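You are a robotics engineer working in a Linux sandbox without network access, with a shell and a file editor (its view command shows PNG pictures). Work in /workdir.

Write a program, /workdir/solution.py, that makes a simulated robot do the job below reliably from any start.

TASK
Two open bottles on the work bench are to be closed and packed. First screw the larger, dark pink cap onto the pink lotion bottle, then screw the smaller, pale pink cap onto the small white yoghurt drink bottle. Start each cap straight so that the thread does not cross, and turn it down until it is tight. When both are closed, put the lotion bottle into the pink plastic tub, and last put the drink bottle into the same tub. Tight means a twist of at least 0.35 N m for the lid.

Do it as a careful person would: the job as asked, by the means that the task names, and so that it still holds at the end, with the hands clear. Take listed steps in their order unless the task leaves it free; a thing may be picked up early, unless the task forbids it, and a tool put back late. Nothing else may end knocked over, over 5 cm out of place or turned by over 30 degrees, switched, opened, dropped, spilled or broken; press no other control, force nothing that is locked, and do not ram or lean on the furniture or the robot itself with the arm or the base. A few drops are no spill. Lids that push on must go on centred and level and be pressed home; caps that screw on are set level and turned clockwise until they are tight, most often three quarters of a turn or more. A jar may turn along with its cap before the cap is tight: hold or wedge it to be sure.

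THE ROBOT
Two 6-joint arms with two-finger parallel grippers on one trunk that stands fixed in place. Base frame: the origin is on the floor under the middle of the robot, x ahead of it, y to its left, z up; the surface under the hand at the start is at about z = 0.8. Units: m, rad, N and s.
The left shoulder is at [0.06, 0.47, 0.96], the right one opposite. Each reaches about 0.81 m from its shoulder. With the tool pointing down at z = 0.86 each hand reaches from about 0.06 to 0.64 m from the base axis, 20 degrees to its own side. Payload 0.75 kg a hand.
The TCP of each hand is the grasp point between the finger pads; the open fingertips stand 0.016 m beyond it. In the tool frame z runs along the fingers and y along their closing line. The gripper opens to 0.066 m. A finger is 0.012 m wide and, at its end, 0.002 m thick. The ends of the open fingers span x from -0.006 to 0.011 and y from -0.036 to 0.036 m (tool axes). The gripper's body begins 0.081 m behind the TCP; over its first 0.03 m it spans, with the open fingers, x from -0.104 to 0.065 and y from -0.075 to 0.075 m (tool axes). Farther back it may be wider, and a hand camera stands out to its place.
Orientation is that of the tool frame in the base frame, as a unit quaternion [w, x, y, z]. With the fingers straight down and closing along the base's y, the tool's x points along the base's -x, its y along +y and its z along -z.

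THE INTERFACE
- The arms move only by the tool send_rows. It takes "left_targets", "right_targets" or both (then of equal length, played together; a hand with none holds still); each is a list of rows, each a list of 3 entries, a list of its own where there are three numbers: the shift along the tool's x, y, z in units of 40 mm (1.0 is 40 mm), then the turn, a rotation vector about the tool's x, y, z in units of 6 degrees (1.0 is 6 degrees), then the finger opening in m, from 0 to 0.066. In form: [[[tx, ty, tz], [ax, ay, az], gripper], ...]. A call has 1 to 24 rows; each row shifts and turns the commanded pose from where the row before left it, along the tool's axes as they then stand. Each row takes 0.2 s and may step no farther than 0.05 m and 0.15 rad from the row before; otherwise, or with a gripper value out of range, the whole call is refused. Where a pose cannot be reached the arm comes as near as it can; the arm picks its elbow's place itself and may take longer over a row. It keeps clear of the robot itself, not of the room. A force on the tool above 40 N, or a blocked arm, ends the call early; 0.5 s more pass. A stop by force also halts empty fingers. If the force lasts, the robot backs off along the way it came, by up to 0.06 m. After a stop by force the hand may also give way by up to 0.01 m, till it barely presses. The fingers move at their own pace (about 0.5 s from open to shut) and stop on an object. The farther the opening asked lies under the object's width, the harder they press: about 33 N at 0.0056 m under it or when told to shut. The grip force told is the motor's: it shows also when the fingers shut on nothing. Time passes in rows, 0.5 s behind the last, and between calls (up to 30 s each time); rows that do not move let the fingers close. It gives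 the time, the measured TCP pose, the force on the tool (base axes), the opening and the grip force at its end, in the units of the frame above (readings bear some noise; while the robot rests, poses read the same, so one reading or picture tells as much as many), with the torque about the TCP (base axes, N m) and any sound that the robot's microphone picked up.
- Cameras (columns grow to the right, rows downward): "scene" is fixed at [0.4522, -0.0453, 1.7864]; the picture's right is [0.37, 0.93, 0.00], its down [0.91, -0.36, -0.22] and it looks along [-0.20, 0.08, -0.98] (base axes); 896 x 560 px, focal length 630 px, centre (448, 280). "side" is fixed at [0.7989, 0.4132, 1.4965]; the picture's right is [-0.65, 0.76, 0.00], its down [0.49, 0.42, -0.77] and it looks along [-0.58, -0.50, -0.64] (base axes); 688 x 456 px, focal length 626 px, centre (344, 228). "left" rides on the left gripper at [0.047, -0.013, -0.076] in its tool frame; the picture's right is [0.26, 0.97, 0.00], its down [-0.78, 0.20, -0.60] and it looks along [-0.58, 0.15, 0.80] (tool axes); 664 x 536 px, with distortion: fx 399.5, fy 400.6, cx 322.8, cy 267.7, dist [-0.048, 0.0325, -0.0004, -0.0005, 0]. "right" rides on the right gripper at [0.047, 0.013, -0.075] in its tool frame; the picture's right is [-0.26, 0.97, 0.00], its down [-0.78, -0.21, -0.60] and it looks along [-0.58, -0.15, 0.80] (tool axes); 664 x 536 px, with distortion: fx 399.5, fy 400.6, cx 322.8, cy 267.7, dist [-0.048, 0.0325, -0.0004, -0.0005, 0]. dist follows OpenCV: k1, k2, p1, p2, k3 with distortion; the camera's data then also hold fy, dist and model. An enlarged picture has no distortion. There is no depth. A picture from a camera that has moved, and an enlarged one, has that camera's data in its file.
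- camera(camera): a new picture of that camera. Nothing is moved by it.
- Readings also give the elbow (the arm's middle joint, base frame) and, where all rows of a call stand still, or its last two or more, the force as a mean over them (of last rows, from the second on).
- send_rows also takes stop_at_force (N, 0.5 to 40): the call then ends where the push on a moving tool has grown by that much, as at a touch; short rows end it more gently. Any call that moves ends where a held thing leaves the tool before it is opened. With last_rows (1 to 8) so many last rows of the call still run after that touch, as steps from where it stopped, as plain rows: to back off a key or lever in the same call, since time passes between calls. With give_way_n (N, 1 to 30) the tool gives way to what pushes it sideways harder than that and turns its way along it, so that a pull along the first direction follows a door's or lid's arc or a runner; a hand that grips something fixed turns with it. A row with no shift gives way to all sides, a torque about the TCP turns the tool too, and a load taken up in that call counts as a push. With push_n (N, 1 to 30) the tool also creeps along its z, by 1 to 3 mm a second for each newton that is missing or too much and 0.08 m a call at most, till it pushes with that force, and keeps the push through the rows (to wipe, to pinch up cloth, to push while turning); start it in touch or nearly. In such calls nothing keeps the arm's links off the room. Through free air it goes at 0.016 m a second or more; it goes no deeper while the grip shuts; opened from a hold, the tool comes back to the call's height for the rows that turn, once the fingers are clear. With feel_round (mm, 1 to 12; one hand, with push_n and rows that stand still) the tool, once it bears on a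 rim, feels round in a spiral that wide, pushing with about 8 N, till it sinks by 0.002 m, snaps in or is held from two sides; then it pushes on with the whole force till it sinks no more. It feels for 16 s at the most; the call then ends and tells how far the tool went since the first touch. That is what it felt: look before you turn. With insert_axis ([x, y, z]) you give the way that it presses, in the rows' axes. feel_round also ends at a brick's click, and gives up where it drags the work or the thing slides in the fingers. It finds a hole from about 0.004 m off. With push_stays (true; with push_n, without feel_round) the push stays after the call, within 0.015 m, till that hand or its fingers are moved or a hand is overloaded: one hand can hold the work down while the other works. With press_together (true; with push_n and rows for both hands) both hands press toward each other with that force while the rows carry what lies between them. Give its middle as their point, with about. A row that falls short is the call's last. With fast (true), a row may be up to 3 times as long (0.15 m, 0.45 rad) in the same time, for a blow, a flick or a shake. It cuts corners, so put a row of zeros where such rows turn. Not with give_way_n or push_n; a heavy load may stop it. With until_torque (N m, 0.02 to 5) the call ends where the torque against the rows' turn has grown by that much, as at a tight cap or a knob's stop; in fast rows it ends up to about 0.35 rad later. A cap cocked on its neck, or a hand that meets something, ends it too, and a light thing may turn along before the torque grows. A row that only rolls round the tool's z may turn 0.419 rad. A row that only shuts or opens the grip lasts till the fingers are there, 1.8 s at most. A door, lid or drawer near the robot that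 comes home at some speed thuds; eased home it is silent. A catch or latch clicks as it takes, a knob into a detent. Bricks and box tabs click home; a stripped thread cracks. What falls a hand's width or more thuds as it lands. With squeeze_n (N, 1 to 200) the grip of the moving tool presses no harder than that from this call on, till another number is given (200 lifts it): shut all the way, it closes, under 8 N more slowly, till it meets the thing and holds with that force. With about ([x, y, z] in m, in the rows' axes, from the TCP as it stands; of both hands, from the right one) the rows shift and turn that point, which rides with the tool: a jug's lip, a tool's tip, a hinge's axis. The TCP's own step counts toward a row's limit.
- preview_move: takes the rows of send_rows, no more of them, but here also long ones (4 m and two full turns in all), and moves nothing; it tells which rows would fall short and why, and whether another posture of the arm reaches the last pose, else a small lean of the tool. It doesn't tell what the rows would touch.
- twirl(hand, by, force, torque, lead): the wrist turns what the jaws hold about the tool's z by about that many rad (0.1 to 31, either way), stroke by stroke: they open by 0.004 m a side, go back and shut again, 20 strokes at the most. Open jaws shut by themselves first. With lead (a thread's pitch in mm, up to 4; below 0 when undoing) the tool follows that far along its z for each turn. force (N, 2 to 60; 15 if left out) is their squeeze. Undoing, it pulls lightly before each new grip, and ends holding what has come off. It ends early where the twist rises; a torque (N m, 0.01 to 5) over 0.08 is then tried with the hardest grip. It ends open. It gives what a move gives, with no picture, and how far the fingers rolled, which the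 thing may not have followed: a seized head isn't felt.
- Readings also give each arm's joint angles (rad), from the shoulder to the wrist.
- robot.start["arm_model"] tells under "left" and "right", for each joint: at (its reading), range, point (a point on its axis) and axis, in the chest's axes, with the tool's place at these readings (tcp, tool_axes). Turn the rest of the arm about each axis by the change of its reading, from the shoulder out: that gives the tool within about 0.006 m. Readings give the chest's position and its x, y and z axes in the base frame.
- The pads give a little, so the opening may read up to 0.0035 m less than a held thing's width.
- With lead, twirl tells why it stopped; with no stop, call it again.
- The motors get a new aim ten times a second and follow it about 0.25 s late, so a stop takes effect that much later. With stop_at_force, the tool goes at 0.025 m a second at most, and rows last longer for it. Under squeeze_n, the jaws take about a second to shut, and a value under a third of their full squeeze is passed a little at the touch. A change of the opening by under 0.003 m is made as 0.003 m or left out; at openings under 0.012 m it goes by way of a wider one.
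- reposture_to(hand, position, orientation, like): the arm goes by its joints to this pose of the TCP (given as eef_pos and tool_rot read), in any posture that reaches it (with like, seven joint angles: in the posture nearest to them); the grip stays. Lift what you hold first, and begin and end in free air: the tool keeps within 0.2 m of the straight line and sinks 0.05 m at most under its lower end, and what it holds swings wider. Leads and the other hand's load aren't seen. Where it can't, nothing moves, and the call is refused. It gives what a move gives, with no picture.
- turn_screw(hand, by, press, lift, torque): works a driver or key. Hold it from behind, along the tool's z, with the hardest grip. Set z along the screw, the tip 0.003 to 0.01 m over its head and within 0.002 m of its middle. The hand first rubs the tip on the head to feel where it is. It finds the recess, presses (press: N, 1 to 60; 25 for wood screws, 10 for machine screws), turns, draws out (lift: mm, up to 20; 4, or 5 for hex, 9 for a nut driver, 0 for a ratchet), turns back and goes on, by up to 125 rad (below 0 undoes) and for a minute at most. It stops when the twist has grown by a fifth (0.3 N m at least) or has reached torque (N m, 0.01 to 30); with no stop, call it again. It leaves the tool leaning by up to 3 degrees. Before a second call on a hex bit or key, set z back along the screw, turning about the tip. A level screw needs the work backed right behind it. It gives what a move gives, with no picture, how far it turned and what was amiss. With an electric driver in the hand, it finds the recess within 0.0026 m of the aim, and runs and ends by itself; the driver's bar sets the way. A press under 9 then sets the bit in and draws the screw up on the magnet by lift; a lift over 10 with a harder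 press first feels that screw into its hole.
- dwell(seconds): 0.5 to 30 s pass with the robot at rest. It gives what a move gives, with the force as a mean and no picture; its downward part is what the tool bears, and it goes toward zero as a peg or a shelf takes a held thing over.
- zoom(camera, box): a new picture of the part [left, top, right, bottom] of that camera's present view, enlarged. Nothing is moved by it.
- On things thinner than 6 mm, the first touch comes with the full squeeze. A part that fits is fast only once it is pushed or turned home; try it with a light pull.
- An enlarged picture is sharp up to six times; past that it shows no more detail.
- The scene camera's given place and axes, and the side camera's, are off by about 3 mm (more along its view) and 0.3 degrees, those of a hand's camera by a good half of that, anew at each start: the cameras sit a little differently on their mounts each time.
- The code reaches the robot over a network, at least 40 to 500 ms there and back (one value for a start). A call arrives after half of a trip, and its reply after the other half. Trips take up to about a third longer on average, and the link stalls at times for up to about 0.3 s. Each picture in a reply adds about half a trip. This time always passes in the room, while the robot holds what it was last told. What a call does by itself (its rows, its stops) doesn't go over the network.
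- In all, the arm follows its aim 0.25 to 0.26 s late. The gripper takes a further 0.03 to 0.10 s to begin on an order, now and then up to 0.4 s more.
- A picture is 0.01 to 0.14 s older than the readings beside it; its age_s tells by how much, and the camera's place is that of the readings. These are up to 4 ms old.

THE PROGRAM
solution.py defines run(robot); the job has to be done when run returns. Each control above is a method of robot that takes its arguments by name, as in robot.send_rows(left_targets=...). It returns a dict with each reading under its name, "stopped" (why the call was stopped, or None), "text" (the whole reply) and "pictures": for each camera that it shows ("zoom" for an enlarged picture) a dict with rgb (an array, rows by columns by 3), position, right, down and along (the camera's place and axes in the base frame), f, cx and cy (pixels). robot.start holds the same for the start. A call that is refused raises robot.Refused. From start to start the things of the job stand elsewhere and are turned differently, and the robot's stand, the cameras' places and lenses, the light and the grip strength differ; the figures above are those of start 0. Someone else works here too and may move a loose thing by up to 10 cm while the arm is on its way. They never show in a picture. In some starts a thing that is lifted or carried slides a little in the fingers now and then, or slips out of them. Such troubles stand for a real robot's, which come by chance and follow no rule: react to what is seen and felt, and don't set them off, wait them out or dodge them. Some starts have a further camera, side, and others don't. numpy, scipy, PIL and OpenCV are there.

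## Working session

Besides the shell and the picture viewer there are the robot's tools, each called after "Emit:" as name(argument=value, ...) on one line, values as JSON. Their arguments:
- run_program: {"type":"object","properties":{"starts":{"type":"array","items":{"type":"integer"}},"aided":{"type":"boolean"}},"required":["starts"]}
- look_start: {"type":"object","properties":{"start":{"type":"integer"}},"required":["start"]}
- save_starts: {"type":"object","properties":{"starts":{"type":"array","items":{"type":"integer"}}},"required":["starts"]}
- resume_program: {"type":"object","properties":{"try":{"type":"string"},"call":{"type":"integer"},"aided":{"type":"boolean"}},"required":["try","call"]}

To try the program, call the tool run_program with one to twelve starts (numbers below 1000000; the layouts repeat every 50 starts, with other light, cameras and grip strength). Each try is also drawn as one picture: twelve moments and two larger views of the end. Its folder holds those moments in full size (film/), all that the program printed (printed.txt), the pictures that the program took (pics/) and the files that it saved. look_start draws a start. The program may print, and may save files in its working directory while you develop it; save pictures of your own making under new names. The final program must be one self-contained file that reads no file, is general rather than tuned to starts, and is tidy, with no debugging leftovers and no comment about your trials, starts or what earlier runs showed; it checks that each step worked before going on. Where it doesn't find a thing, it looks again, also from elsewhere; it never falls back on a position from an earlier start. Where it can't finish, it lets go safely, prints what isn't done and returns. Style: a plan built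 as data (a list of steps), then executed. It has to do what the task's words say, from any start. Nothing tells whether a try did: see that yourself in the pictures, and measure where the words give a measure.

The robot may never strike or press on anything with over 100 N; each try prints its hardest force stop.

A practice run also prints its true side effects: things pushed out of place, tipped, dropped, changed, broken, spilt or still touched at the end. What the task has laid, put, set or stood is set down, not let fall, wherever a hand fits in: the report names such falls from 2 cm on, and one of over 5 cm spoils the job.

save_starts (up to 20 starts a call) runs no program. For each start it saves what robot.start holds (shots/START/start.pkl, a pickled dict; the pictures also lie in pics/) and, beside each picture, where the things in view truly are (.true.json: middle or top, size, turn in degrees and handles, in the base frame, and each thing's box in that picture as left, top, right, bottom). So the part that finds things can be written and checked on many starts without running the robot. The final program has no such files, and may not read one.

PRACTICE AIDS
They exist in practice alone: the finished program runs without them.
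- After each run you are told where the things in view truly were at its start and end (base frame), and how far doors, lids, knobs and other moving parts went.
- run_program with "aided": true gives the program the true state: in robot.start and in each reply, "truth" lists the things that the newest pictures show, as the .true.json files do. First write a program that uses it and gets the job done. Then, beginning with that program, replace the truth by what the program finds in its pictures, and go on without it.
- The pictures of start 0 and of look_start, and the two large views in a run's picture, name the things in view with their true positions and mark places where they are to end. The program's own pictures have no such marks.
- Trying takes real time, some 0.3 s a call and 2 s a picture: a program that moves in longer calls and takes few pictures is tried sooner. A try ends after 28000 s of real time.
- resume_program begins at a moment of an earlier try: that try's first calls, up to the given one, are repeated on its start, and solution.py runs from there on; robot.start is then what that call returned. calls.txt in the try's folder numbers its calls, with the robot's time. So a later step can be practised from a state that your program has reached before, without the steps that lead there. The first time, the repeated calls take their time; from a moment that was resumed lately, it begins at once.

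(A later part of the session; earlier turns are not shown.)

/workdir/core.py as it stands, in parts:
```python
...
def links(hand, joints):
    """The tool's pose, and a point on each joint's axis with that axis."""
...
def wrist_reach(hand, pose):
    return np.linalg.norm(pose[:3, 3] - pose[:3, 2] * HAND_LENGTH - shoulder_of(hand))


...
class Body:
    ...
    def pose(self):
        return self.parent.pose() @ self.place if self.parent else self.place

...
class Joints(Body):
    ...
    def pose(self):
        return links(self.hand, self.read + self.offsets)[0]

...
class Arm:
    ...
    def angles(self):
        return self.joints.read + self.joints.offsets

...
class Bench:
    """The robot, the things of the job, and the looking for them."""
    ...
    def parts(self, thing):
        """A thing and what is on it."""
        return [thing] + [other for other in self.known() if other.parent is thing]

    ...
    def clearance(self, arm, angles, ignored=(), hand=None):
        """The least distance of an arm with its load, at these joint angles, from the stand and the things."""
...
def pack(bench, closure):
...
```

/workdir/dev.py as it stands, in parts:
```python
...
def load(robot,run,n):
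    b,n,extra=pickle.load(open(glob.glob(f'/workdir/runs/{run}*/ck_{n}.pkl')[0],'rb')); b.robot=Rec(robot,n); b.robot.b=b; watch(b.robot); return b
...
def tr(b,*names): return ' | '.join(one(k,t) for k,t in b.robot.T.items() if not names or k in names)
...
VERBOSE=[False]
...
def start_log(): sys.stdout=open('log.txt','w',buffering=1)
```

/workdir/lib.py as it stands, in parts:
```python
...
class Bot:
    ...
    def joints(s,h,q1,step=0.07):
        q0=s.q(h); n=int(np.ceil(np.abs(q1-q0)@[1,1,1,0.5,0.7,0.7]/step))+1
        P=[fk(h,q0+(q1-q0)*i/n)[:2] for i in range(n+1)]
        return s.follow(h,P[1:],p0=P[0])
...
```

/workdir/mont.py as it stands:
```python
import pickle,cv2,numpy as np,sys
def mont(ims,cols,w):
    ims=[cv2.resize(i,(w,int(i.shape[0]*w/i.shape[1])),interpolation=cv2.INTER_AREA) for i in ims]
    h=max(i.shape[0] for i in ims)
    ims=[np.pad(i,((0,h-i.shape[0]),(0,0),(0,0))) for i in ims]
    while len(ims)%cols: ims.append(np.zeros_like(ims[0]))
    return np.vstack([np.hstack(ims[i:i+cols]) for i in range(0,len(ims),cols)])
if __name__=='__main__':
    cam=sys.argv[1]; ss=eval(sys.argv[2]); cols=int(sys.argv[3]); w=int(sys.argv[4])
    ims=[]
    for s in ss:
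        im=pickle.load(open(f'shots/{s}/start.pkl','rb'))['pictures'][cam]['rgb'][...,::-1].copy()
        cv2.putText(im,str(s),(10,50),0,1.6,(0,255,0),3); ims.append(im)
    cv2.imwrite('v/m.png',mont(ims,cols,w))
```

```bash
cd /workdir; cat dev.py; cat ev.sh; cat ed.py; cat dbg.py
```

```text
"dev harness: counts calls, keeps overlays and checkpoints"
import core, pickle, os, sys, cv2, time, traceback
from dbg import *
def names_of(T):
    out={}
    for t in T or []:
        if 'centre' in t and 'size' in t:
            n=t['name']; k='lot' if n.startswith('lotion') else 'dri' if n.startswith('yog') else 'tub' if 'strainer tub' in n else ('lar' if max(t['size'])>0.036 else 'sma') if n=='lid' else None
            if k and t['centre'][2]<1.38 and t['centre'][0]<0.8: out[k]=t
    return out
def one(k,t): return f"{k} {t['centre'][0]*1e3:.0f},{t['centre'][1]*1e3:.0f},{t['foot_top_z'][0]*1e3:.0f} y{t['yaw']:.0f} t{t['tilt']}"
class Rec:
    def __init__(s,robot,n=0):
        s._r=robot; s.start=robot.start; s.Refused=robot.Refused; s.n=n; s.truth=robot.start.get('truth'); s.last=robot.start; s.T=names_of(s.truth); s.b=None; s.held=set()
    def __getattr__(s,name):
        f=getattr(s._r,name)
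        def call(**k):
            r=f(**k); s.n+=1
            if r.get('truth'):
                s.truth=r['truth']; held={t.name[:3] for t in s.b.things.values() if s.b.carrier(t)} if s.b else set()
                for key,t in names_of(s.truth).items():
                    o=s.T.get(key)
                    if o and key not in held|s.held and (np.linalg.norm(np.subtract(o['centre'],t['centre']))>0.004 or abs(o['tilt']-t['tilt'])>4): print(f'  [{s.n}] MOVED',one(key,o),'->',one(key,t))
                    s.T[key]=t
                s.held=held
            if 'left_eef_pos' in r: s.last=r
            if r.get('stopped'): print(f'  [{s.n}] STOP',r['stopped'][:110])
            extra=[l for l in r.get('text','').split('\n') if l and not l.startswith(('left_','right_','time_s','chest','left joints','right joints','stops so far','stopped in','head pan'))]
            if extra and name not in('camera','zoom'): print(f'  [{s.n}] TEXT',' | '.join(extra)[:300])
            return r
        return call
def watch(rec):
    os.makedirs('ov',exist_ok=True)
    fa=core.Bench.follow_all; vo=core.Bench.view_of; se=core.Bench.search
    def view_of(b,name,pic):
        v=vo(b,name,pic); v.tag=f'{rec.n:03d}_{name}'; v.M={}; return v
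    def note(v,M):
        v.M.update({k:m for k,m in M.items() if m}); cv2.imwrite(f'ov/{v.tag}.jpg',draw(v,v.M.values(),1,text=v.tag))
    def follow_all(b,v,*a,**k):
        M=fa(b,v,*a,**k); note(v,M); print(f'  {v.tag}',' '.join(f'{t.name[:3]}:{say(m)}' for t,m in M.items()),rel(b)); return M
    def search(b,v,t,*a,**k):
        m=se(b,v,t,*a,**k); note(v,{t:m}); print(f'  {v.tag} search {t.name} {say(m)}',(t.pose()[:3,3]*1000).round() if m else '',one('true',rec.T[t.name[:3]]) if t.name[:3] in rec.T else ''); return m
    core.Bench.view_of=view_of; core.Bench.follow_all=follow_all; core.Bench.search=search
def save(b,name,extra=None):
    r=b.robot; b.robot=None; pickle.dump((b,r.n,extra),open(f'ck_{r.n}.pkl','wb')); b.robot=r
def load(robot,run,n):
    b,n,extra=pickle.load(open(glob.glob(f'/workdir/runs/{run}*/ck_{n}.pkl')[0],'rb')); b.robot=Rec(robot,n); b.robot.b=b; watch(b.robot); return b
def fresh(robot):
    rec=Rec(robot); watch(rec); rec.b=core.Bench(rec); return rec.b
def err(a,b): s=step_between(b,a); return np.r_[s[:3]*1000,np.degrees(s[3:])]
def tr(b,*names): return ' | '.join(one(k,t) for k,t in b.robot.T.items() if not names or k in names)
def rel(b):
    "estimated and true place of a cap over its bottle"
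    out=''
    for c in core.CLOSURES:
        bot,cap=b.things[c.bottle],b.things[c.cap]
        if not bot.placed() or not cap.placed() or b.carrier(bot) is None or cap in b.tight: continue
        e=(cap.pose()[:3,3]-outward(bot.pose(),UP*bot.shape.height))*1e3
        if np.abs(e).max()>70: continue
        tb,tc=b.robot.T.get(c.bottle[:3]),b.robot.T.get(c.cap[:3])
        out+=f' est {e.round(1)} t{np.degrees(core.cap_on_neck(bot,cap)[1]):.1f} bt{np.degrees(tilt_of(bot.pose())):.1f}'
        if tb and tc: out+=f" true {(np.array([*tc['centre'][:2],tc['foot_top_z'][0]])-[*tb['centre'][:2],tb['foot_top_z'][0]+bot.shape.height])*1e3} ct{tc['tilt']} bt{tb['tilt']} bz{tb['foot_top_z'][0]*1e3:.0f}"
    return out
_attempt=core.attempt
def attempt(b,text,action,*a):
    print(f'=== {text} call {b.robot.n} t {b.robot.last["time_s"]}'); save(b,text); return _attempt(b,text,action,*a)
core.attempt=attempt
def play(b):
    try: core.carry_out(b)
    except Exception: print('CRASH'); traceback.print_exc(file=sys.stdout)
    print('END',b.robot.n,b.robot.last['time_s'],f'cpu {time.process_time():.0f}',tr(b))
_wind=core.wind
def wind(b,arm,*a):
    ro=core.Bench.roll; T=[]
    def roll(b,*a,**k): r=ro(b,*a,**k); T.append(f'{arm.moment[2]*100:.0f}/{b.other(arm).moment[2]*100:.0f}'); return r
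    core.Bench.roll=roll
    try: return _wind(b,arm,*a)
    finally: core.Bench.roll=ro; print('  WIND',' '.join(T))
core.wind=wind
_shift=core.shift_bottle
def shift_bottle(b,s):
    print(f'  SHIFT {s.closure.bottle} {s.arm.hand} lean {np.degrees(s.lean):.0f} from {(b.things[s.closure.bottle].pose()[:2,3]*1e3).round()} to {(s.spot[:2]*1e3).round()} call {b.robot.n}'); _shift(b,s); print('   shifted',tr(b,s.closure.bottle[:3]))
core.shift_bottle=shift_bottle
_ps=core.planned_stowing
def planned(b,c): w=_ps(b,c); print(f'  STOW {w.arm.hand} {w.spot*1e3} head {np.degrees(w.heading):.0f} lean {np.degrees(w.lean):.0f} gap {w.gap*1e3:.0f} reach {w.reach}'); return w
core.planned_stowing=planned
_lg=core.let_go
def let_go(b,arm,*a,**k):
    if arm.load and arm.load.parent is arm.tool: print(f'  LETGO est {(arm.load.pose()[:3,3]*1e3).round()} t{np.degrees(tilt_of(arm.load.pose())):.0f} true',tr(b,arm.load.name[:3]))
    _lg(b,arm,*a,**k)
core.let_go=let_go
_hv=core.Bench.heave
def heave(b,arm,h):
    r=_hv(b,arm,h)
    if arm.load: print(f'  heave {h*1e3:.0f} share {r:.2f} est z {arm.load.pose()[2,3]*1e3:.1f} t{np.degrees(tilt_of(arm.load.pose())):.1f} fz {arm.force[2]:.1f}',tr(b,arm.load.name[:3]))
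    return r
core.Bench.heave=heave
_route=core.Bench.route
VERBOSE=[False]
def foot(arm,a): return ((arm.pose_at(a)@arm.load.place if arm.load and arm.load.parent is arm.tool else arm.pose_at(a))[:3,3]*1e3).round()
def route(b,arm,goal):
    L=_route(b,arm,goal)
    if VERBOSE[0] or (arm.load and 'bottle' in arm.load.name):
        print(f'  route {b.robot.n} from {foot(arm,arm.angles())} {arm.angles().round(2)} free {b.freedom(arm,arm.angles())*1e3:.0f}:',' '.join(f'{foot(arm,l[-1])} f{min(b.freedom(arm,a) for a in l)*1e3:.0f}' for l in L),goal.round(2))
    return L
core.Bench.route=route
_drive=core.Bench.drive
def drive(b,arm,path,**k):
    r=_drive(b,arm,path,**k)
    if VERBOSE[0] and path: print(f'   drove {b.robot.n} to {foot(arm,arm.angles())} miss {(arm.angles()-path[-1]).round(3)}',r or '')
    return r
core.Bench.drive=drive
def start_log(): sys.stdout=open('log.txt','w',buffering=1)
#!/bin/bash
# events of a run
for d in /workdir/runs/$1*; do echo "## $(basename $d)"; grep -E "${2:-Could not|MOVED|STOP|TEXT|CRASH|Error|Not done|^END|SHIFT|STOW|LETGO}" $d/log.txt | cut -c1-${3:-170}; done
def sub(path,old,new):
    path='/workdir/src/'+[p for p in __import__('os').listdir('/workdir/src') if p.startswith(str(path))][0]
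    s=open(path).read()
    assert s.count(old)==1,(path,s.count(old),old)
    open(path,'w').write(s.replace(old,new))
def between(path,first,following,new):
    "replace from `first` up to (not including) `following`"
    path='/workdir/src/'+[p for p in __import__('os').listdir('/workdir/src') if p.startswith(str(path))][0]
    s=open(path).read()
    assert s.count(first)==1,(path,s.count(first),first)
    a=s.index(first); b=s.index(following,a+1) if following else len(s)
    open(path,'w').write(s[:a]+new+s[b:])
import numpy as np, cv2, pickle, json, glob
from core import *
from mont import mont
np.set_printoptions(precision=2,suppress=True,linewidth=200)
def true_things(truth):
    out={}
    for t in truth or []:
        if 'centre' not in t or 'size' not in t:
            if t['name']=='pink strainer tub' and 'top' in t and 'tub' not in out: out['tub']=frame([*t['top'][:2],0.8],about_z(np.radians(t['yaw'])))
            continue
        n={'lotion bottle':'lotion bottle','yoghurt drink':'drink bottle','pink strainer tub':'tub'}.get(t['name'])
        if t['name']=='lid': n='large cap' if max(t['size'])>0.036 else 'small cap'
        if n: out[n]=frame([*t['centre'][:2],t['foot_top_z'][0]],about_z(np.radians(t['yaw'])))
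    return out
def start(s):
    st=pickle.load(open(f'/workdir/shots/{s}/start.pkl','rb')); tr=[]
    for f in glob.glob(f'/workdir/shots/{s}/pics/*.true.json'): tr+=json.load(open(f))['things']
    return st,true_things(tr)
class Fake:
    def __init__(s,st): s.start=st
def draw(view,matches,k=2,box=None,text=''):
    im=cv2.resize(np.clip(view.colours-BLACK,0,255).astype(np.uint8)[...,::-1],None,fx=k,fy=k,interpolation=cv2.INTER_CUBIC)
    m=cv2.resize((view.robot_range<9).astype(np.uint8),None,fx=k,fy=k,interpolation=cv2.INTER_NEAREST)
    im[(cv2.dilate(m,np.ones((3,3),np.uint8))-m)>0]=(255,255,0)
    P=[]
    for mt in matches:
        if not mt or not len(mt.outline): continue
        o=mt.outline; P.append(o.pixels)
        for i,uv in enumerate(o.pixels):
            col=(0,255,0) if hasattr(o,'hits') and o.hits[i] else (0,0,255)
            if not mt.good and col[1]: col=(0,255,255)
            cv2.circle(im,tuple((((uv+0.5)*k-0.5)*8).round().astype(int)),8,col,-1,cv2.LINE_AA,3)
    if box is not None and P:
        pts=np.vstack(P)*k; c=(pts.min(0)+pts.max(0))/2; h=max(np.ptp(pts,axis=0).max()/2+10*k,20*k)
        im=cv2.getRectSubPix(im,(int(2*h),int(2*h)),(float(c[0]),float(c[1]))); im=cv2.resize(im,(box,box),interpolation=cv2.INTER_AREA)
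    cv2.putText(im,text,(5,22),0,0.7,(255,0,0),2)
    return im
def say(m): return '-' if not m else f'{m.fit:.2f}/{m.paint:.2f}/{m.outline.share:.2f}'
```

```bash
cd /workdir; ls runs | tail -30; grep -n "put the lotion" -A70 runs/054_start34/log.txt | cut -c1-220 | tail -110
```

```text
049_start10
050_start15
050_start63
051_start13
051_start17
051_start18
051_start19
051_start20
051_start21
051_start22
051_start23
052_start13
052_start24
052_start25
052_start26
052_start27
053_start18
053_start19
053_start22
053_start23
053_start24
053_start30
054_start24
054_start28
054_start29
054_start31
054_start32
054_start33
054_start34
054_start35
87:=== put the lotion bottle into the tub call 307 t 467.4
88-  STOW right [35. -8.  4.] head 16 lean 38 gap 3 reach 0.591
89-  309_right lar:0.85/0.55/1.00 sma:0.94/1.00/1.00 lot:0.73/0.99/0.73 dri:0.84/0.98/0.70 
90-  312_right lar:0.98/0.84/1.00 lot:0.99/1.00/0.15 
91-  314_right lar:0.87/0.80/1.00 lot:0.91/1.00/0.19 
92-  316_right lar:0.85/1.00/1.00 lot:0.83/1.00/0.27 
93-  heave 22 share 0.49 est z 811.0 t0.8 fz -11.6 lot 283,24,810 y-30 t1
94-  heave 11 share 1.22 est z 824.6 t2.4 fz -7.0 lot 283,27,823 y-30 t3
95-  321_right lar:0.88/1.00/0.63 lot:0.79/1.00/0.26 
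96-  route 321 from [287.  26. 825.] [ 1.14  0.27  1.76 -0.    0.4   0.  ] free 24: [287.  26. 997.] f36 [1.14 0.2  1.26 0.   1.   0.  ]
97-  route 322 from [287.  25. 999.] [1.14 0.19 1.27 0.   0.99 0.  ] free 180: [ 561.  -78. 1020.] f63 [ 512. -139. 1156.] f75 [601. -42. 991.] f50 [ 0.8   0.71  0.56 -0.44  1.1   0.56]
98-  326_right lar:0.71/1.00/0.64 lot:0.98/1.00/0.26 
99-  327_scene sma:1.00/1.00/1.00 dri:0.83/0.99/0.55 tub:0.74/0.86/0.49 lar:0.90/1.00/0.52 lot:0.77/1.00/0.40 
100-  328_side sma:0.80/1.00/0.76 tub:0.59/1.00/0.92 lot:0.76/1.00/0.83 dri:0.80/1.00/0.77 lar:0.89/0.67/0.62 
101-  330_right lar:0.69/1.00/0.66 lot:0.96/1.00/0.26 
102-  332_right lar:0.70/0.95/0.67 tub:0.58/1.00/0.19 lot:0.93/0.71/0.20 
103-  334_right  
104-  LETGO est [598. -35. 803.] t1 true lot 598,-32,804 y-80 t2
105-  [337] MOVED tub 592,-71,798 y-93 t0 -> tub 588,-70,798 y-96 t1
106-  [337] TEXT right hand out of reach, approached as far as the arm can: row 1 (row 1: the arm is stretched; short by 0.0 m and 0.052 rad)
107-  [338] MOVED tub 588,-70,798 y-96 t1 -> tub 584,-71,800 y-96 t0
108-  347_scene tub:0.68/0.95/1.00 lar:0.74/1.00/1.00 sma:1.00/1.00/1.00 dri:0.87/0.98/0.55 lot:0.96/0.78/0.45 
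109-  348_side tub:0.67/0.99/1.00 sma:0.82/1.00/1.00 dri:0.83/0.99/0.78 lar:1.00/1.00/0.27 
110-=== put the drink bottle into the tub call 348 t 543.9
111-  STOW right [-28.  -8.   4.] head -3 lean 32 gap 0 reach 0.578
112-  350_right sma:1.00/1.00/1.00 dri:0.78/0.93/0.74 tub:0.90/1.00/0.65 
113-  353_right sma:0.96/1.00/1.00 tub:0.77/0.99/0.70 dri:0.64/0.86/0.23 
114-  355_right sma:0.87/1.00/1.00 tub:0.76/0.98/0.63 dri:0.74/0.80/0.26 
115-  358_right sma:0.83/1.00/1.00 tub:0.82/0.97/0.61 dri:0.74/0.79/0.40 
116-  heave 22 share 0.63 est z 813.9 t1.4 fz -10.6 dri 406,-108,813 y133 t1
117-  heave 8 share 1.33 est z 824.8 t2.7 fz -7.2 dri 408,-106,824 y133 t3
118-  363_right sma:0.78/1.00/0.74 tub:0.72/0.98/0.51 dri:0.76/0.65/0.41 
119-  route 363 from [ 409. -109.  825.] [ 0.8   0.2   1.87  0.02  0.47 -0.03] free 24: [ 409. -109.  997.] f36 [ 0.8   0.12  1.36  0.01  1.09 -0.01]
120-  route 364 from [ 409. -112.  996.] [ 0.8   0.1   1.38  0.01  1.08 -0.  ] free 105: [ 560. -135. 1026.] f57 [ 528. -174. 1114.] f80 [ 590. -104.  991.] f52 [ 0.81  0.61  0.75 -0.62  1.23  0.9 ]
121-  368_right sma:0.74/1.00/0.75 dri:0.77/0.91/0.41 
122-  369_scene lar:0.73/1.00/1.00 tub:0.67/0.93/0.65 lot:0.94/0.75/0.47 dri:0.80/1.00/0.38 sma:0.89/1.00/0.28 
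123-  370_side tub:0.61/0.99/0.96 dri:0.77/1.00/0.77 lar:1.00/1.00/0.24 sma:1.00/1.00/0.08 
124-  372_right sma:0.74/1.00/0.73 dri:0.87/0.96/0.39 tub:1.00/1.00/0.19 
125-  374_right sma:0.60/1.00/0.73 dri:0.86/0.91/0.40 lar:0.92/1.00/0.36 
126-  376_right sma:0.65/1.00/0.40 lar:0.81/1.00/0.24 tub:0.56/0.97/0.11 
127-  LETGO est [ 590. -102.  804.] t1 true dri 592,-98,804 y83 t1
128-  385_scene tub:0.70/0.96/1.00 lar:0.71/1.00/1.00 sma:0.89/1.00/0.73 dri:0.89/0.78/0.55 lot:0.95/0.77/0.48 
129-  386_side tub:0.66/0.99/1.00 sma:0.78/0.94/0.89 lar:1.00/1.00/0.26 
130-Both bottles are closed and in the tub.
131-END 386 609.7 cpu 36 lot 591,-28,804 y-85 t0 | dri 593,-98,804 y83 t0 | sma 593,-98,901 y73 t0 | lar 591,-28,904 y70 t0 | tub 584,-71,800 y-96 t0
```

```bash
cd /workdir; ls runs/054_start34; sed -n 325,345p runs/054_start34/calls.txt | cut -c1-260; grep -l "out of reach" runs/05[1-4]*/log.txt | while read f; do echo $f; grep "out of reach" $f | cut -c1-200; done
```

```text
calls.txt
ck_0.pkl
ck_103.pkl
ck_166.pkl
ck_175.pkl
ck_191.pkl
ck_209.pkl
ck_238.pkl
ck_298.pkl
ck_307.pkl
ck_348.pkl
ck_66.pkl
ck_7.pkl
ck_84.pkl
film
film.png
log.txt
ov
pics
printed.txt
solution.py
325 507.7 s send_rows
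326 508.1 s camera
327 508.8 s zoom
328 509.6 s zoom
329 512.9 s send_rows
330 513.3 s camera
331 516.3 s send_rows
332 516.7 s camera
333 518.8 s send_rows
334 519.1 s camera
335 520.4 s send_rows
336 521.5 s send_rows
337 523.4 s send_rows
338 525.7 s send_rows
339 528.0 s send_rows
340 529.9 s send_rows
341 531.9 s send_rows
342 536.9 s send_rows
343 538.8 s send_rows
344 540.6 s send_rows
345 542.2 s send_rows
runs/054_start34/log.txt
  [337] TEXT right hand out of reach, approached as far as the arm can: row 1 (row 1: the arm is stretched; short by 0.0 m and 0.052 rad)
```

```bash
cd /workdir; cat > solution.py <<'E'
import sys; sys.path.insert(0,'/workdir')
from dev import *
def run(robot):
    start_log(); b=load(robot,'054_start34',307); VERBOSE[0]=True
    tk=core.Bench.take
    def take(b,reply,arm):
        r=tk(b,reply,arm)
        print('    took',b.robot.n,'read',arm.joints.read.round(3),'aim',arm.aim.round(3),'off',arm.joints.offsets.round(3),'reach read %.3f true %.3f'%(wrist_reach(arm.hand,links(arm.hand,arm.joints.read)[0]),wrist_reach(arm.hand,arm.joints.pose())),'F',arm.force,'room %.1f'%(1e3*b.clearance(arm,arm.angles(),b.parts(b.things['lotion bottle']))),tr(b,'lot','tub'))
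        return r
    core.Bench.take=take
    np.set_printoptions(precision=3)
    core.pack(b,core.LOTION_CLOSURE)
E
```

```text
(no output)
```

Emit:
resume_program(try="054_start34", call=307, aided=true)

```text
start 34: the program ran to its end; ended at 541 s after 39 calls; force stops 0; side effects: none; picture: runs/055_start34/film.png
truly, at the start (base frame, m): lotion bottle middle [0.31, 0.0, 0.858], turned -27.0 degrees; yoghurt drink middle [0.405, -0.108, 0.851], turned 137.0 degrees; pink strainer tub top [0.591, -0.072, 0.804], turned -92.0 degrees; lid middle [0.3, -0.2, 0.805], turned -90.0 degrees; lid middle [0.3, 0.18, 0.81], turned -90.0 degrees; pink strainer tub middle [0.591, -0.072, 0.876], turned -92.0 degrees; cup sealer lever middle [0.725, -0.25, 1.033], turned to -0.0 degrees (shut 0.0, open 44.0)
truly, at the end (base frame, m): lotion bottle middle [0.603, -0.033, 0.862], turned -79.0 degrees; yoghurt drink middle [0.404, -0.109, 0.851], turned 133.0 degrees; pink strainer tub top [0.587, -0.071, 0.804], turned -91.0 degrees; takeaway cup middle [0.53, -0.49, 0.848], turned -90.0 degrees; stiff noodle dough bar middle [0.5, 0.31, 0.821], turned -86.0 degrees; sauce dish middle [0.32, -0.65, 0.812], turned -90.0 degrees
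truly, parts that move: cup sealer lever turns from 0 (shut) to 44 (open) degrees: -0 at the start, -0 to -0 on the way, -0 at the end; noodle press crank turns from 0 (shut) to 360 (open) degrees: 0 at the start, 0 to 0 on the way, 0 at the end; cup sealer power switch turns from -10 (shut) to 10 (open) degrees: -10 at the start, -10 to -10 on the way, -10 at the end; cake press lever turns from 0 (shut) to 44 (open) degrees: -0 at the start, -0 to -0 on the way, -0 at the end; kitchen scale tare button slides from 0 (shut) to 2 (open) mm: -0 at the start, -0 to -0 on the way, -0 at the end; sesame mill crank turns from 0 (shut) to 360 (open) degrees: -0 at the start, -0 to -0 on the way, -0 at the end; sesame mill drawer slides from 0 (shut) to 74 (open) mm: 0 at the start, 0 to 0 on the way, 0 at the end
```

```bash
cd /workdir; tail -45 runs/055_start34/log.txt | cut -c1-330
```

```text
  heave 22 share 0.66 est z 814.6 t1.4 fz -8.0 lot 281,26,814 y-30 t1
    took 322 read [ 1.154  0.275  1.758  0.005  0.388 -0.011] aim [ 1.146  0.25   1.751  0.011  0.388 -0.016] off [-0.008  0.006 -0.002 -0.01   0.015  0.026] reach read 0.430 true 0.431 F [ 3.6 10.7 -6.4] room 59.8 lot 282,27,820 y-30 t2 | tub 591,-72,800 y-92 t0
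   drove 322 to [285.  28. 821.] miss [ 0.     0.002 -0.    -0.002 -0.     0.003] 
  heave 7 share 0.89 est z 821.3 t2.2 fz -6.4 lot 282,27,820 y-30 t2
  323_right lar:0.84/1.00/0.65 lot:0.83/1.00/0.28 
  route 323 from [285.  24. 821.] [ 1.15  0.28  1.76 -0.    0.4   0.01] free 21: [285.  24. 993.] f32 [1.14 0.19 1.29 0.01 0.98 0.01]
    took 324 read [ 1.153  0.166  1.313  0.015  0.95  -0.025] aim [ 1.146  0.238  1.751  0.011  0.388 -0.016] off [-0.008  0.006 -0.002 -0.01   0.015  0.025] reach read 0.514 true 0.514 F [  0.8   1.5 -10.8] room 175.3 lot 279,27,994 y-30 t2 | tub 591,-72,800 y-92 t0
   drove 324 to [284.  23. 996.] miss [ 0.002 -0.017  0.021 -0.001 -0.016 -0.005] 
  route 324 from [284.  23. 996.] [1.14 0.17 1.31 0.   0.96 0.  ] free 175: [ 561.  -77. 1020.] f63 [ 512. -138. 1156.] f75 [602. -42. 991.] f50 [ 0.8   0.71  0.56 -0.43  1.1   0.56]
    took 325 read [ 0.812  0.402  0.935 -0.408  0.998  0.531] aim [ 1.142  0.145  1.299  0.018  0.95  -0.028] off [-0.008  0.006 -0.002 -0.01   0.015  0.025] reach read 0.565 true 0.565 F [-16.6 -18.6 -15. ] room 78.5 lot 542,-70,1030 y-76 t13 | tub 591,-72,800 y-92 t0
   drove 325 to [ 555.  -73. 1035.] miss [ 0.006 -0.017 -0.017  0.016  0.016 -0.005] 
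    took 326 read [ 0.804  0.378  0.483 -0.428  1.476  0.532] aim [ 0.809  0.393  0.938 -0.411  0.982  0.534] off [-0.008  0.006 -0.002 -0.01   0.015  0.025] reach read 0.600 true 0.600 F [ -5.8  -6.2 -14.9] room 211.8 lot 501,-139,1159 y-87 t13 | tub 591,-72,800 y-92 t0
   drove 326 to [ 513. -140. 1166.] miss [-0.002  0.009 -0.044 -0.004  0.018 -0.004] 
    took 327 read [ 0.809  0.721  0.497 -0.414  1.129  0.529] aim [ 0.801  0.342  0.512 -0.427  1.458  0.539] off [-0.008  0.006 -0.002 -0.01   0.015  0.025] reach read 0.599 true 0.599 F [-15.3 -15.3  -8.6] room 58.5 lot 586,-35,996 y-79 t12 | tub 591,-72,800 y-92 t0
   drove 327 to [ 599.  -39. 1001.] miss [ 0.004  0.02  -0.069  0.011  0.044 -0.007] 
  328_right lar:0.67/1.00/0.63 lot:0.94/1.00/0.26 
  329_scene sma:0.98/1.00/0.95 dri:0.88/0.98/0.56 tub:0.75/0.90/0.49 lar:0.70/1.00/0.52 lot:0.70/1.00/0.43 
  330_side sma:0.80/1.00/0.75 tub:0.59/1.00/0.92 lot:0.75/1.00/0.79 dri:0.80/1.00/0.78 lar:0.97/1.00/0.59 
    took 331 read [ 0.766  0.802  0.617 -0.335  1.047  0.509] aim [ 0.808  0.69   0.498 -0.421  1.122  0.544] off [-0.005  0.003  0.001 -0.01   0.013  0.028] reach read 0.592 true 0.592 F [2.2 2.4 4.8] room 19.5 lot 596,-39,898 y-78 t4 | tub 591,-72,800 y-92 t0
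   drove 331 to [601. -42. 902.] miss [-0.001  0.008  0.02   0.006 -0.02  -0.013] 
  332_right lar:0.69/1.00/0.65 lot:0.96/0.99/0.27 
    took 333 read [ 0.758  0.861  0.651 -0.32   1.001  0.531] aim [ 0.764  0.791  0.597 -0.338  1.06   0.519] off [-0.005  0.003  0.001 -0.01   0.013  0.028] reach read 0.590 true 0.590 F [-4.3 -2.8  2.6] room 15.2 lot 598,-38,849 y-79 t1 | tub 591,-72,800 y-92 t0
   drove 333 to [599. -41. 851.] miss [ 0.003 -0.004  0.026 -0.002 -0.02   0.001] 
  334_right lar:0.64/1.00/0.64 lot:0.92/0.81/0.27 
    took 335 read [ 0.75   0.907  0.687 -0.323  0.946  0.549] aim [ 0.755  0.849  0.625 -0.317  1.014  0.534] off [-0.005  0.003  0.001 -0.01   0.013  0.028] reach read 0.588 true 0.588 F [-2.2 -1.9  3.4] room 6.3 lot 601,-40,810 y-79 t0 | tub 591,-72,800 y-92 t0
   drove 335 to [601. -44. 811.] miss [-0.001  0.013  0.004 -0.001 -0.008 -0.003] 
  336_right tub:0.82/1.00/0.13 
    took 337 read [ 0.749  0.896  0.733 -0.326  0.893  0.559] aim [ 0.747  0.895  0.688 -0.325  0.947  0.552] off [-0.005  0.003  0.001 -0.01   0.013  0.028] reach read 0.584 true 0.584 F [27.6 26.   1.4] room 0.4 lot 602,-38,804 y-79 t1 | tub 588,-71,800 y-91 t0
   drove 337 to [603. -41. 805.] miss [-0.003 -0.     0.005  0.008 -0.016 -0.013] 
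  LETGO est [603. -41. 805.] t0 true lot 602,-38,804 y-79 t1
    took 338 read [ 0.749  0.893  0.736 -0.322  0.883  0.563] aim [ 0.754  0.847  0.733 -0.337  0.902  0.562] off [-0.005  0.003  0.001 -0.01   0.013  0.028] reach read 0.584 true 0.584 F [-18.6 -18.   -5.6] room 1.9 lot 603,-35,805 y-79 t1 | tub 587,-71,800 y-91 t0
    took 339 read [ 0.746  0.893  0.734 -0.315  0.883  0.557] aim [ 0.749  0.875  0.726 -0.326  0.89   0.559] off [-0.005  0.003  0.001 -0.01   0.013  0.028] reach read 0.584 true 0.584 F [-16.4 -14.2  -3.9] room 3.0 lot 603,-33,804 y-79 t0 | tub 587,-71,800 y-91 t0
    took 340 read [ 0.756  0.868  0.623 -0.324  1.006  0.54 ] aim [ 0.749  0.875  0.726 -0.326  0.89   0.559] off [-0.005  0.003  0.001 -0.01   0.013  0.028] reach read 0.592 true 0.592 F [ 0.3 -1.3 -9. ] room 31.1 lot 603,-33,804 y-79 t0 | tub 587,-71,800 y-91 t0
   drove 340 to [597. -43. 979.] miss [-0.     0.     0.003 -0.005 -0.017  0.01 ] 
    took 341 read [ 0.771  0.789  0.582 -0.354  1.073  0.526] aim [ 0.758  0.819  0.608 -0.327  1.007  0.537] off [-0.005  0.003  0.001 -0.01   0.013  0.028] reach read 0.595 true 0.595 F [27.1 25.9  8. ] room 82.3 lot 603,-33,804 y-79 t0 | tub 587,-71,800 y-91 t0
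   drove 341 to [ 588.  -47. 1044.] miss [ 0.001 -0.002 -0.013 -0.004  0.007  0.001] 
  route 341 from [ 588.  -47. 1044.] [ 0.77  0.79  0.58 -0.36  1.09  0.55] free 82: [ 541. -102. 1171.] f94 [ 565.  -59. 1026.] f61 [ 331. -441. 1208.] f69 [ 0.1 -0.4  1.5  0.   1.7  0. ]
    took 342 read [ 0.77   0.571  0.529 -0.353  1.342  0.516] aim [ 0.774  0.74   0.581 -0.353  1.066  0.523] off [-0.005  0.003  0.001 -0.01   0.013  0.028] reach read 0.597 true 0.597 F [ 7.8  6.8 -2. ] room 202.0 lot 603,-33,804 y-79 t0 | tub 587,-71,800 y-91 t0
   drove 342 to [ 541. -103. 1172.] miss [-0.001  0.006 -0.014  0.001  0.006 -0.01 ] 
    took 343 read [ 0.774  0.602  0.948 -0.356  0.881  0.535] aim [ 0.774  0.528  0.528 -0.353  1.337  0.523] off [-0.005  0.003  0.001 -0.01   0.013  0.028] reach read 0.564 true 0.563 F [3.  3.8 6.8] room 69.7 lot 603,-33,804 y-79 t0 | tub 587,-71,800 y-91 t0
   drove 343 to [ 564.  -60. 1035.] miss [ 0.002 -0.013 -0.002 -0.002  0.001  0.009] 
    took 344 read [ 0.11  -0.401  1.5    0.006  1.685 -0.029] aim [ 0.775  0.591  0.948 -0.353  0.873  0.533] off [-0.005  0.003  0.001 -0.01   0.013  0.028] reach read 0.482 true 0.481 F [10.9  2.1  9.9] room 378.6 lot 603,-33,804 y-79 t0 | tub 587,-71,800 y-91 t0
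   drove 344 to [ 332. -442. 1207.] miss [ 0.005  0.003  0.001 -0.004 -0.003 -0.001] 
  345_scene tub:0.72/0.94/1.00 lar:0.83/1.00/0.65 sma:1.00/1.00/1.00 dri:0.87/0.99/0.55 lot:0.98/0.76/0.47 
  346_side tub:0.63/1.00/1.00 sma:0.82/1.00/1.00 dri:0.82/1.00/0.78 lar:1.00/1.00/0.28 
```

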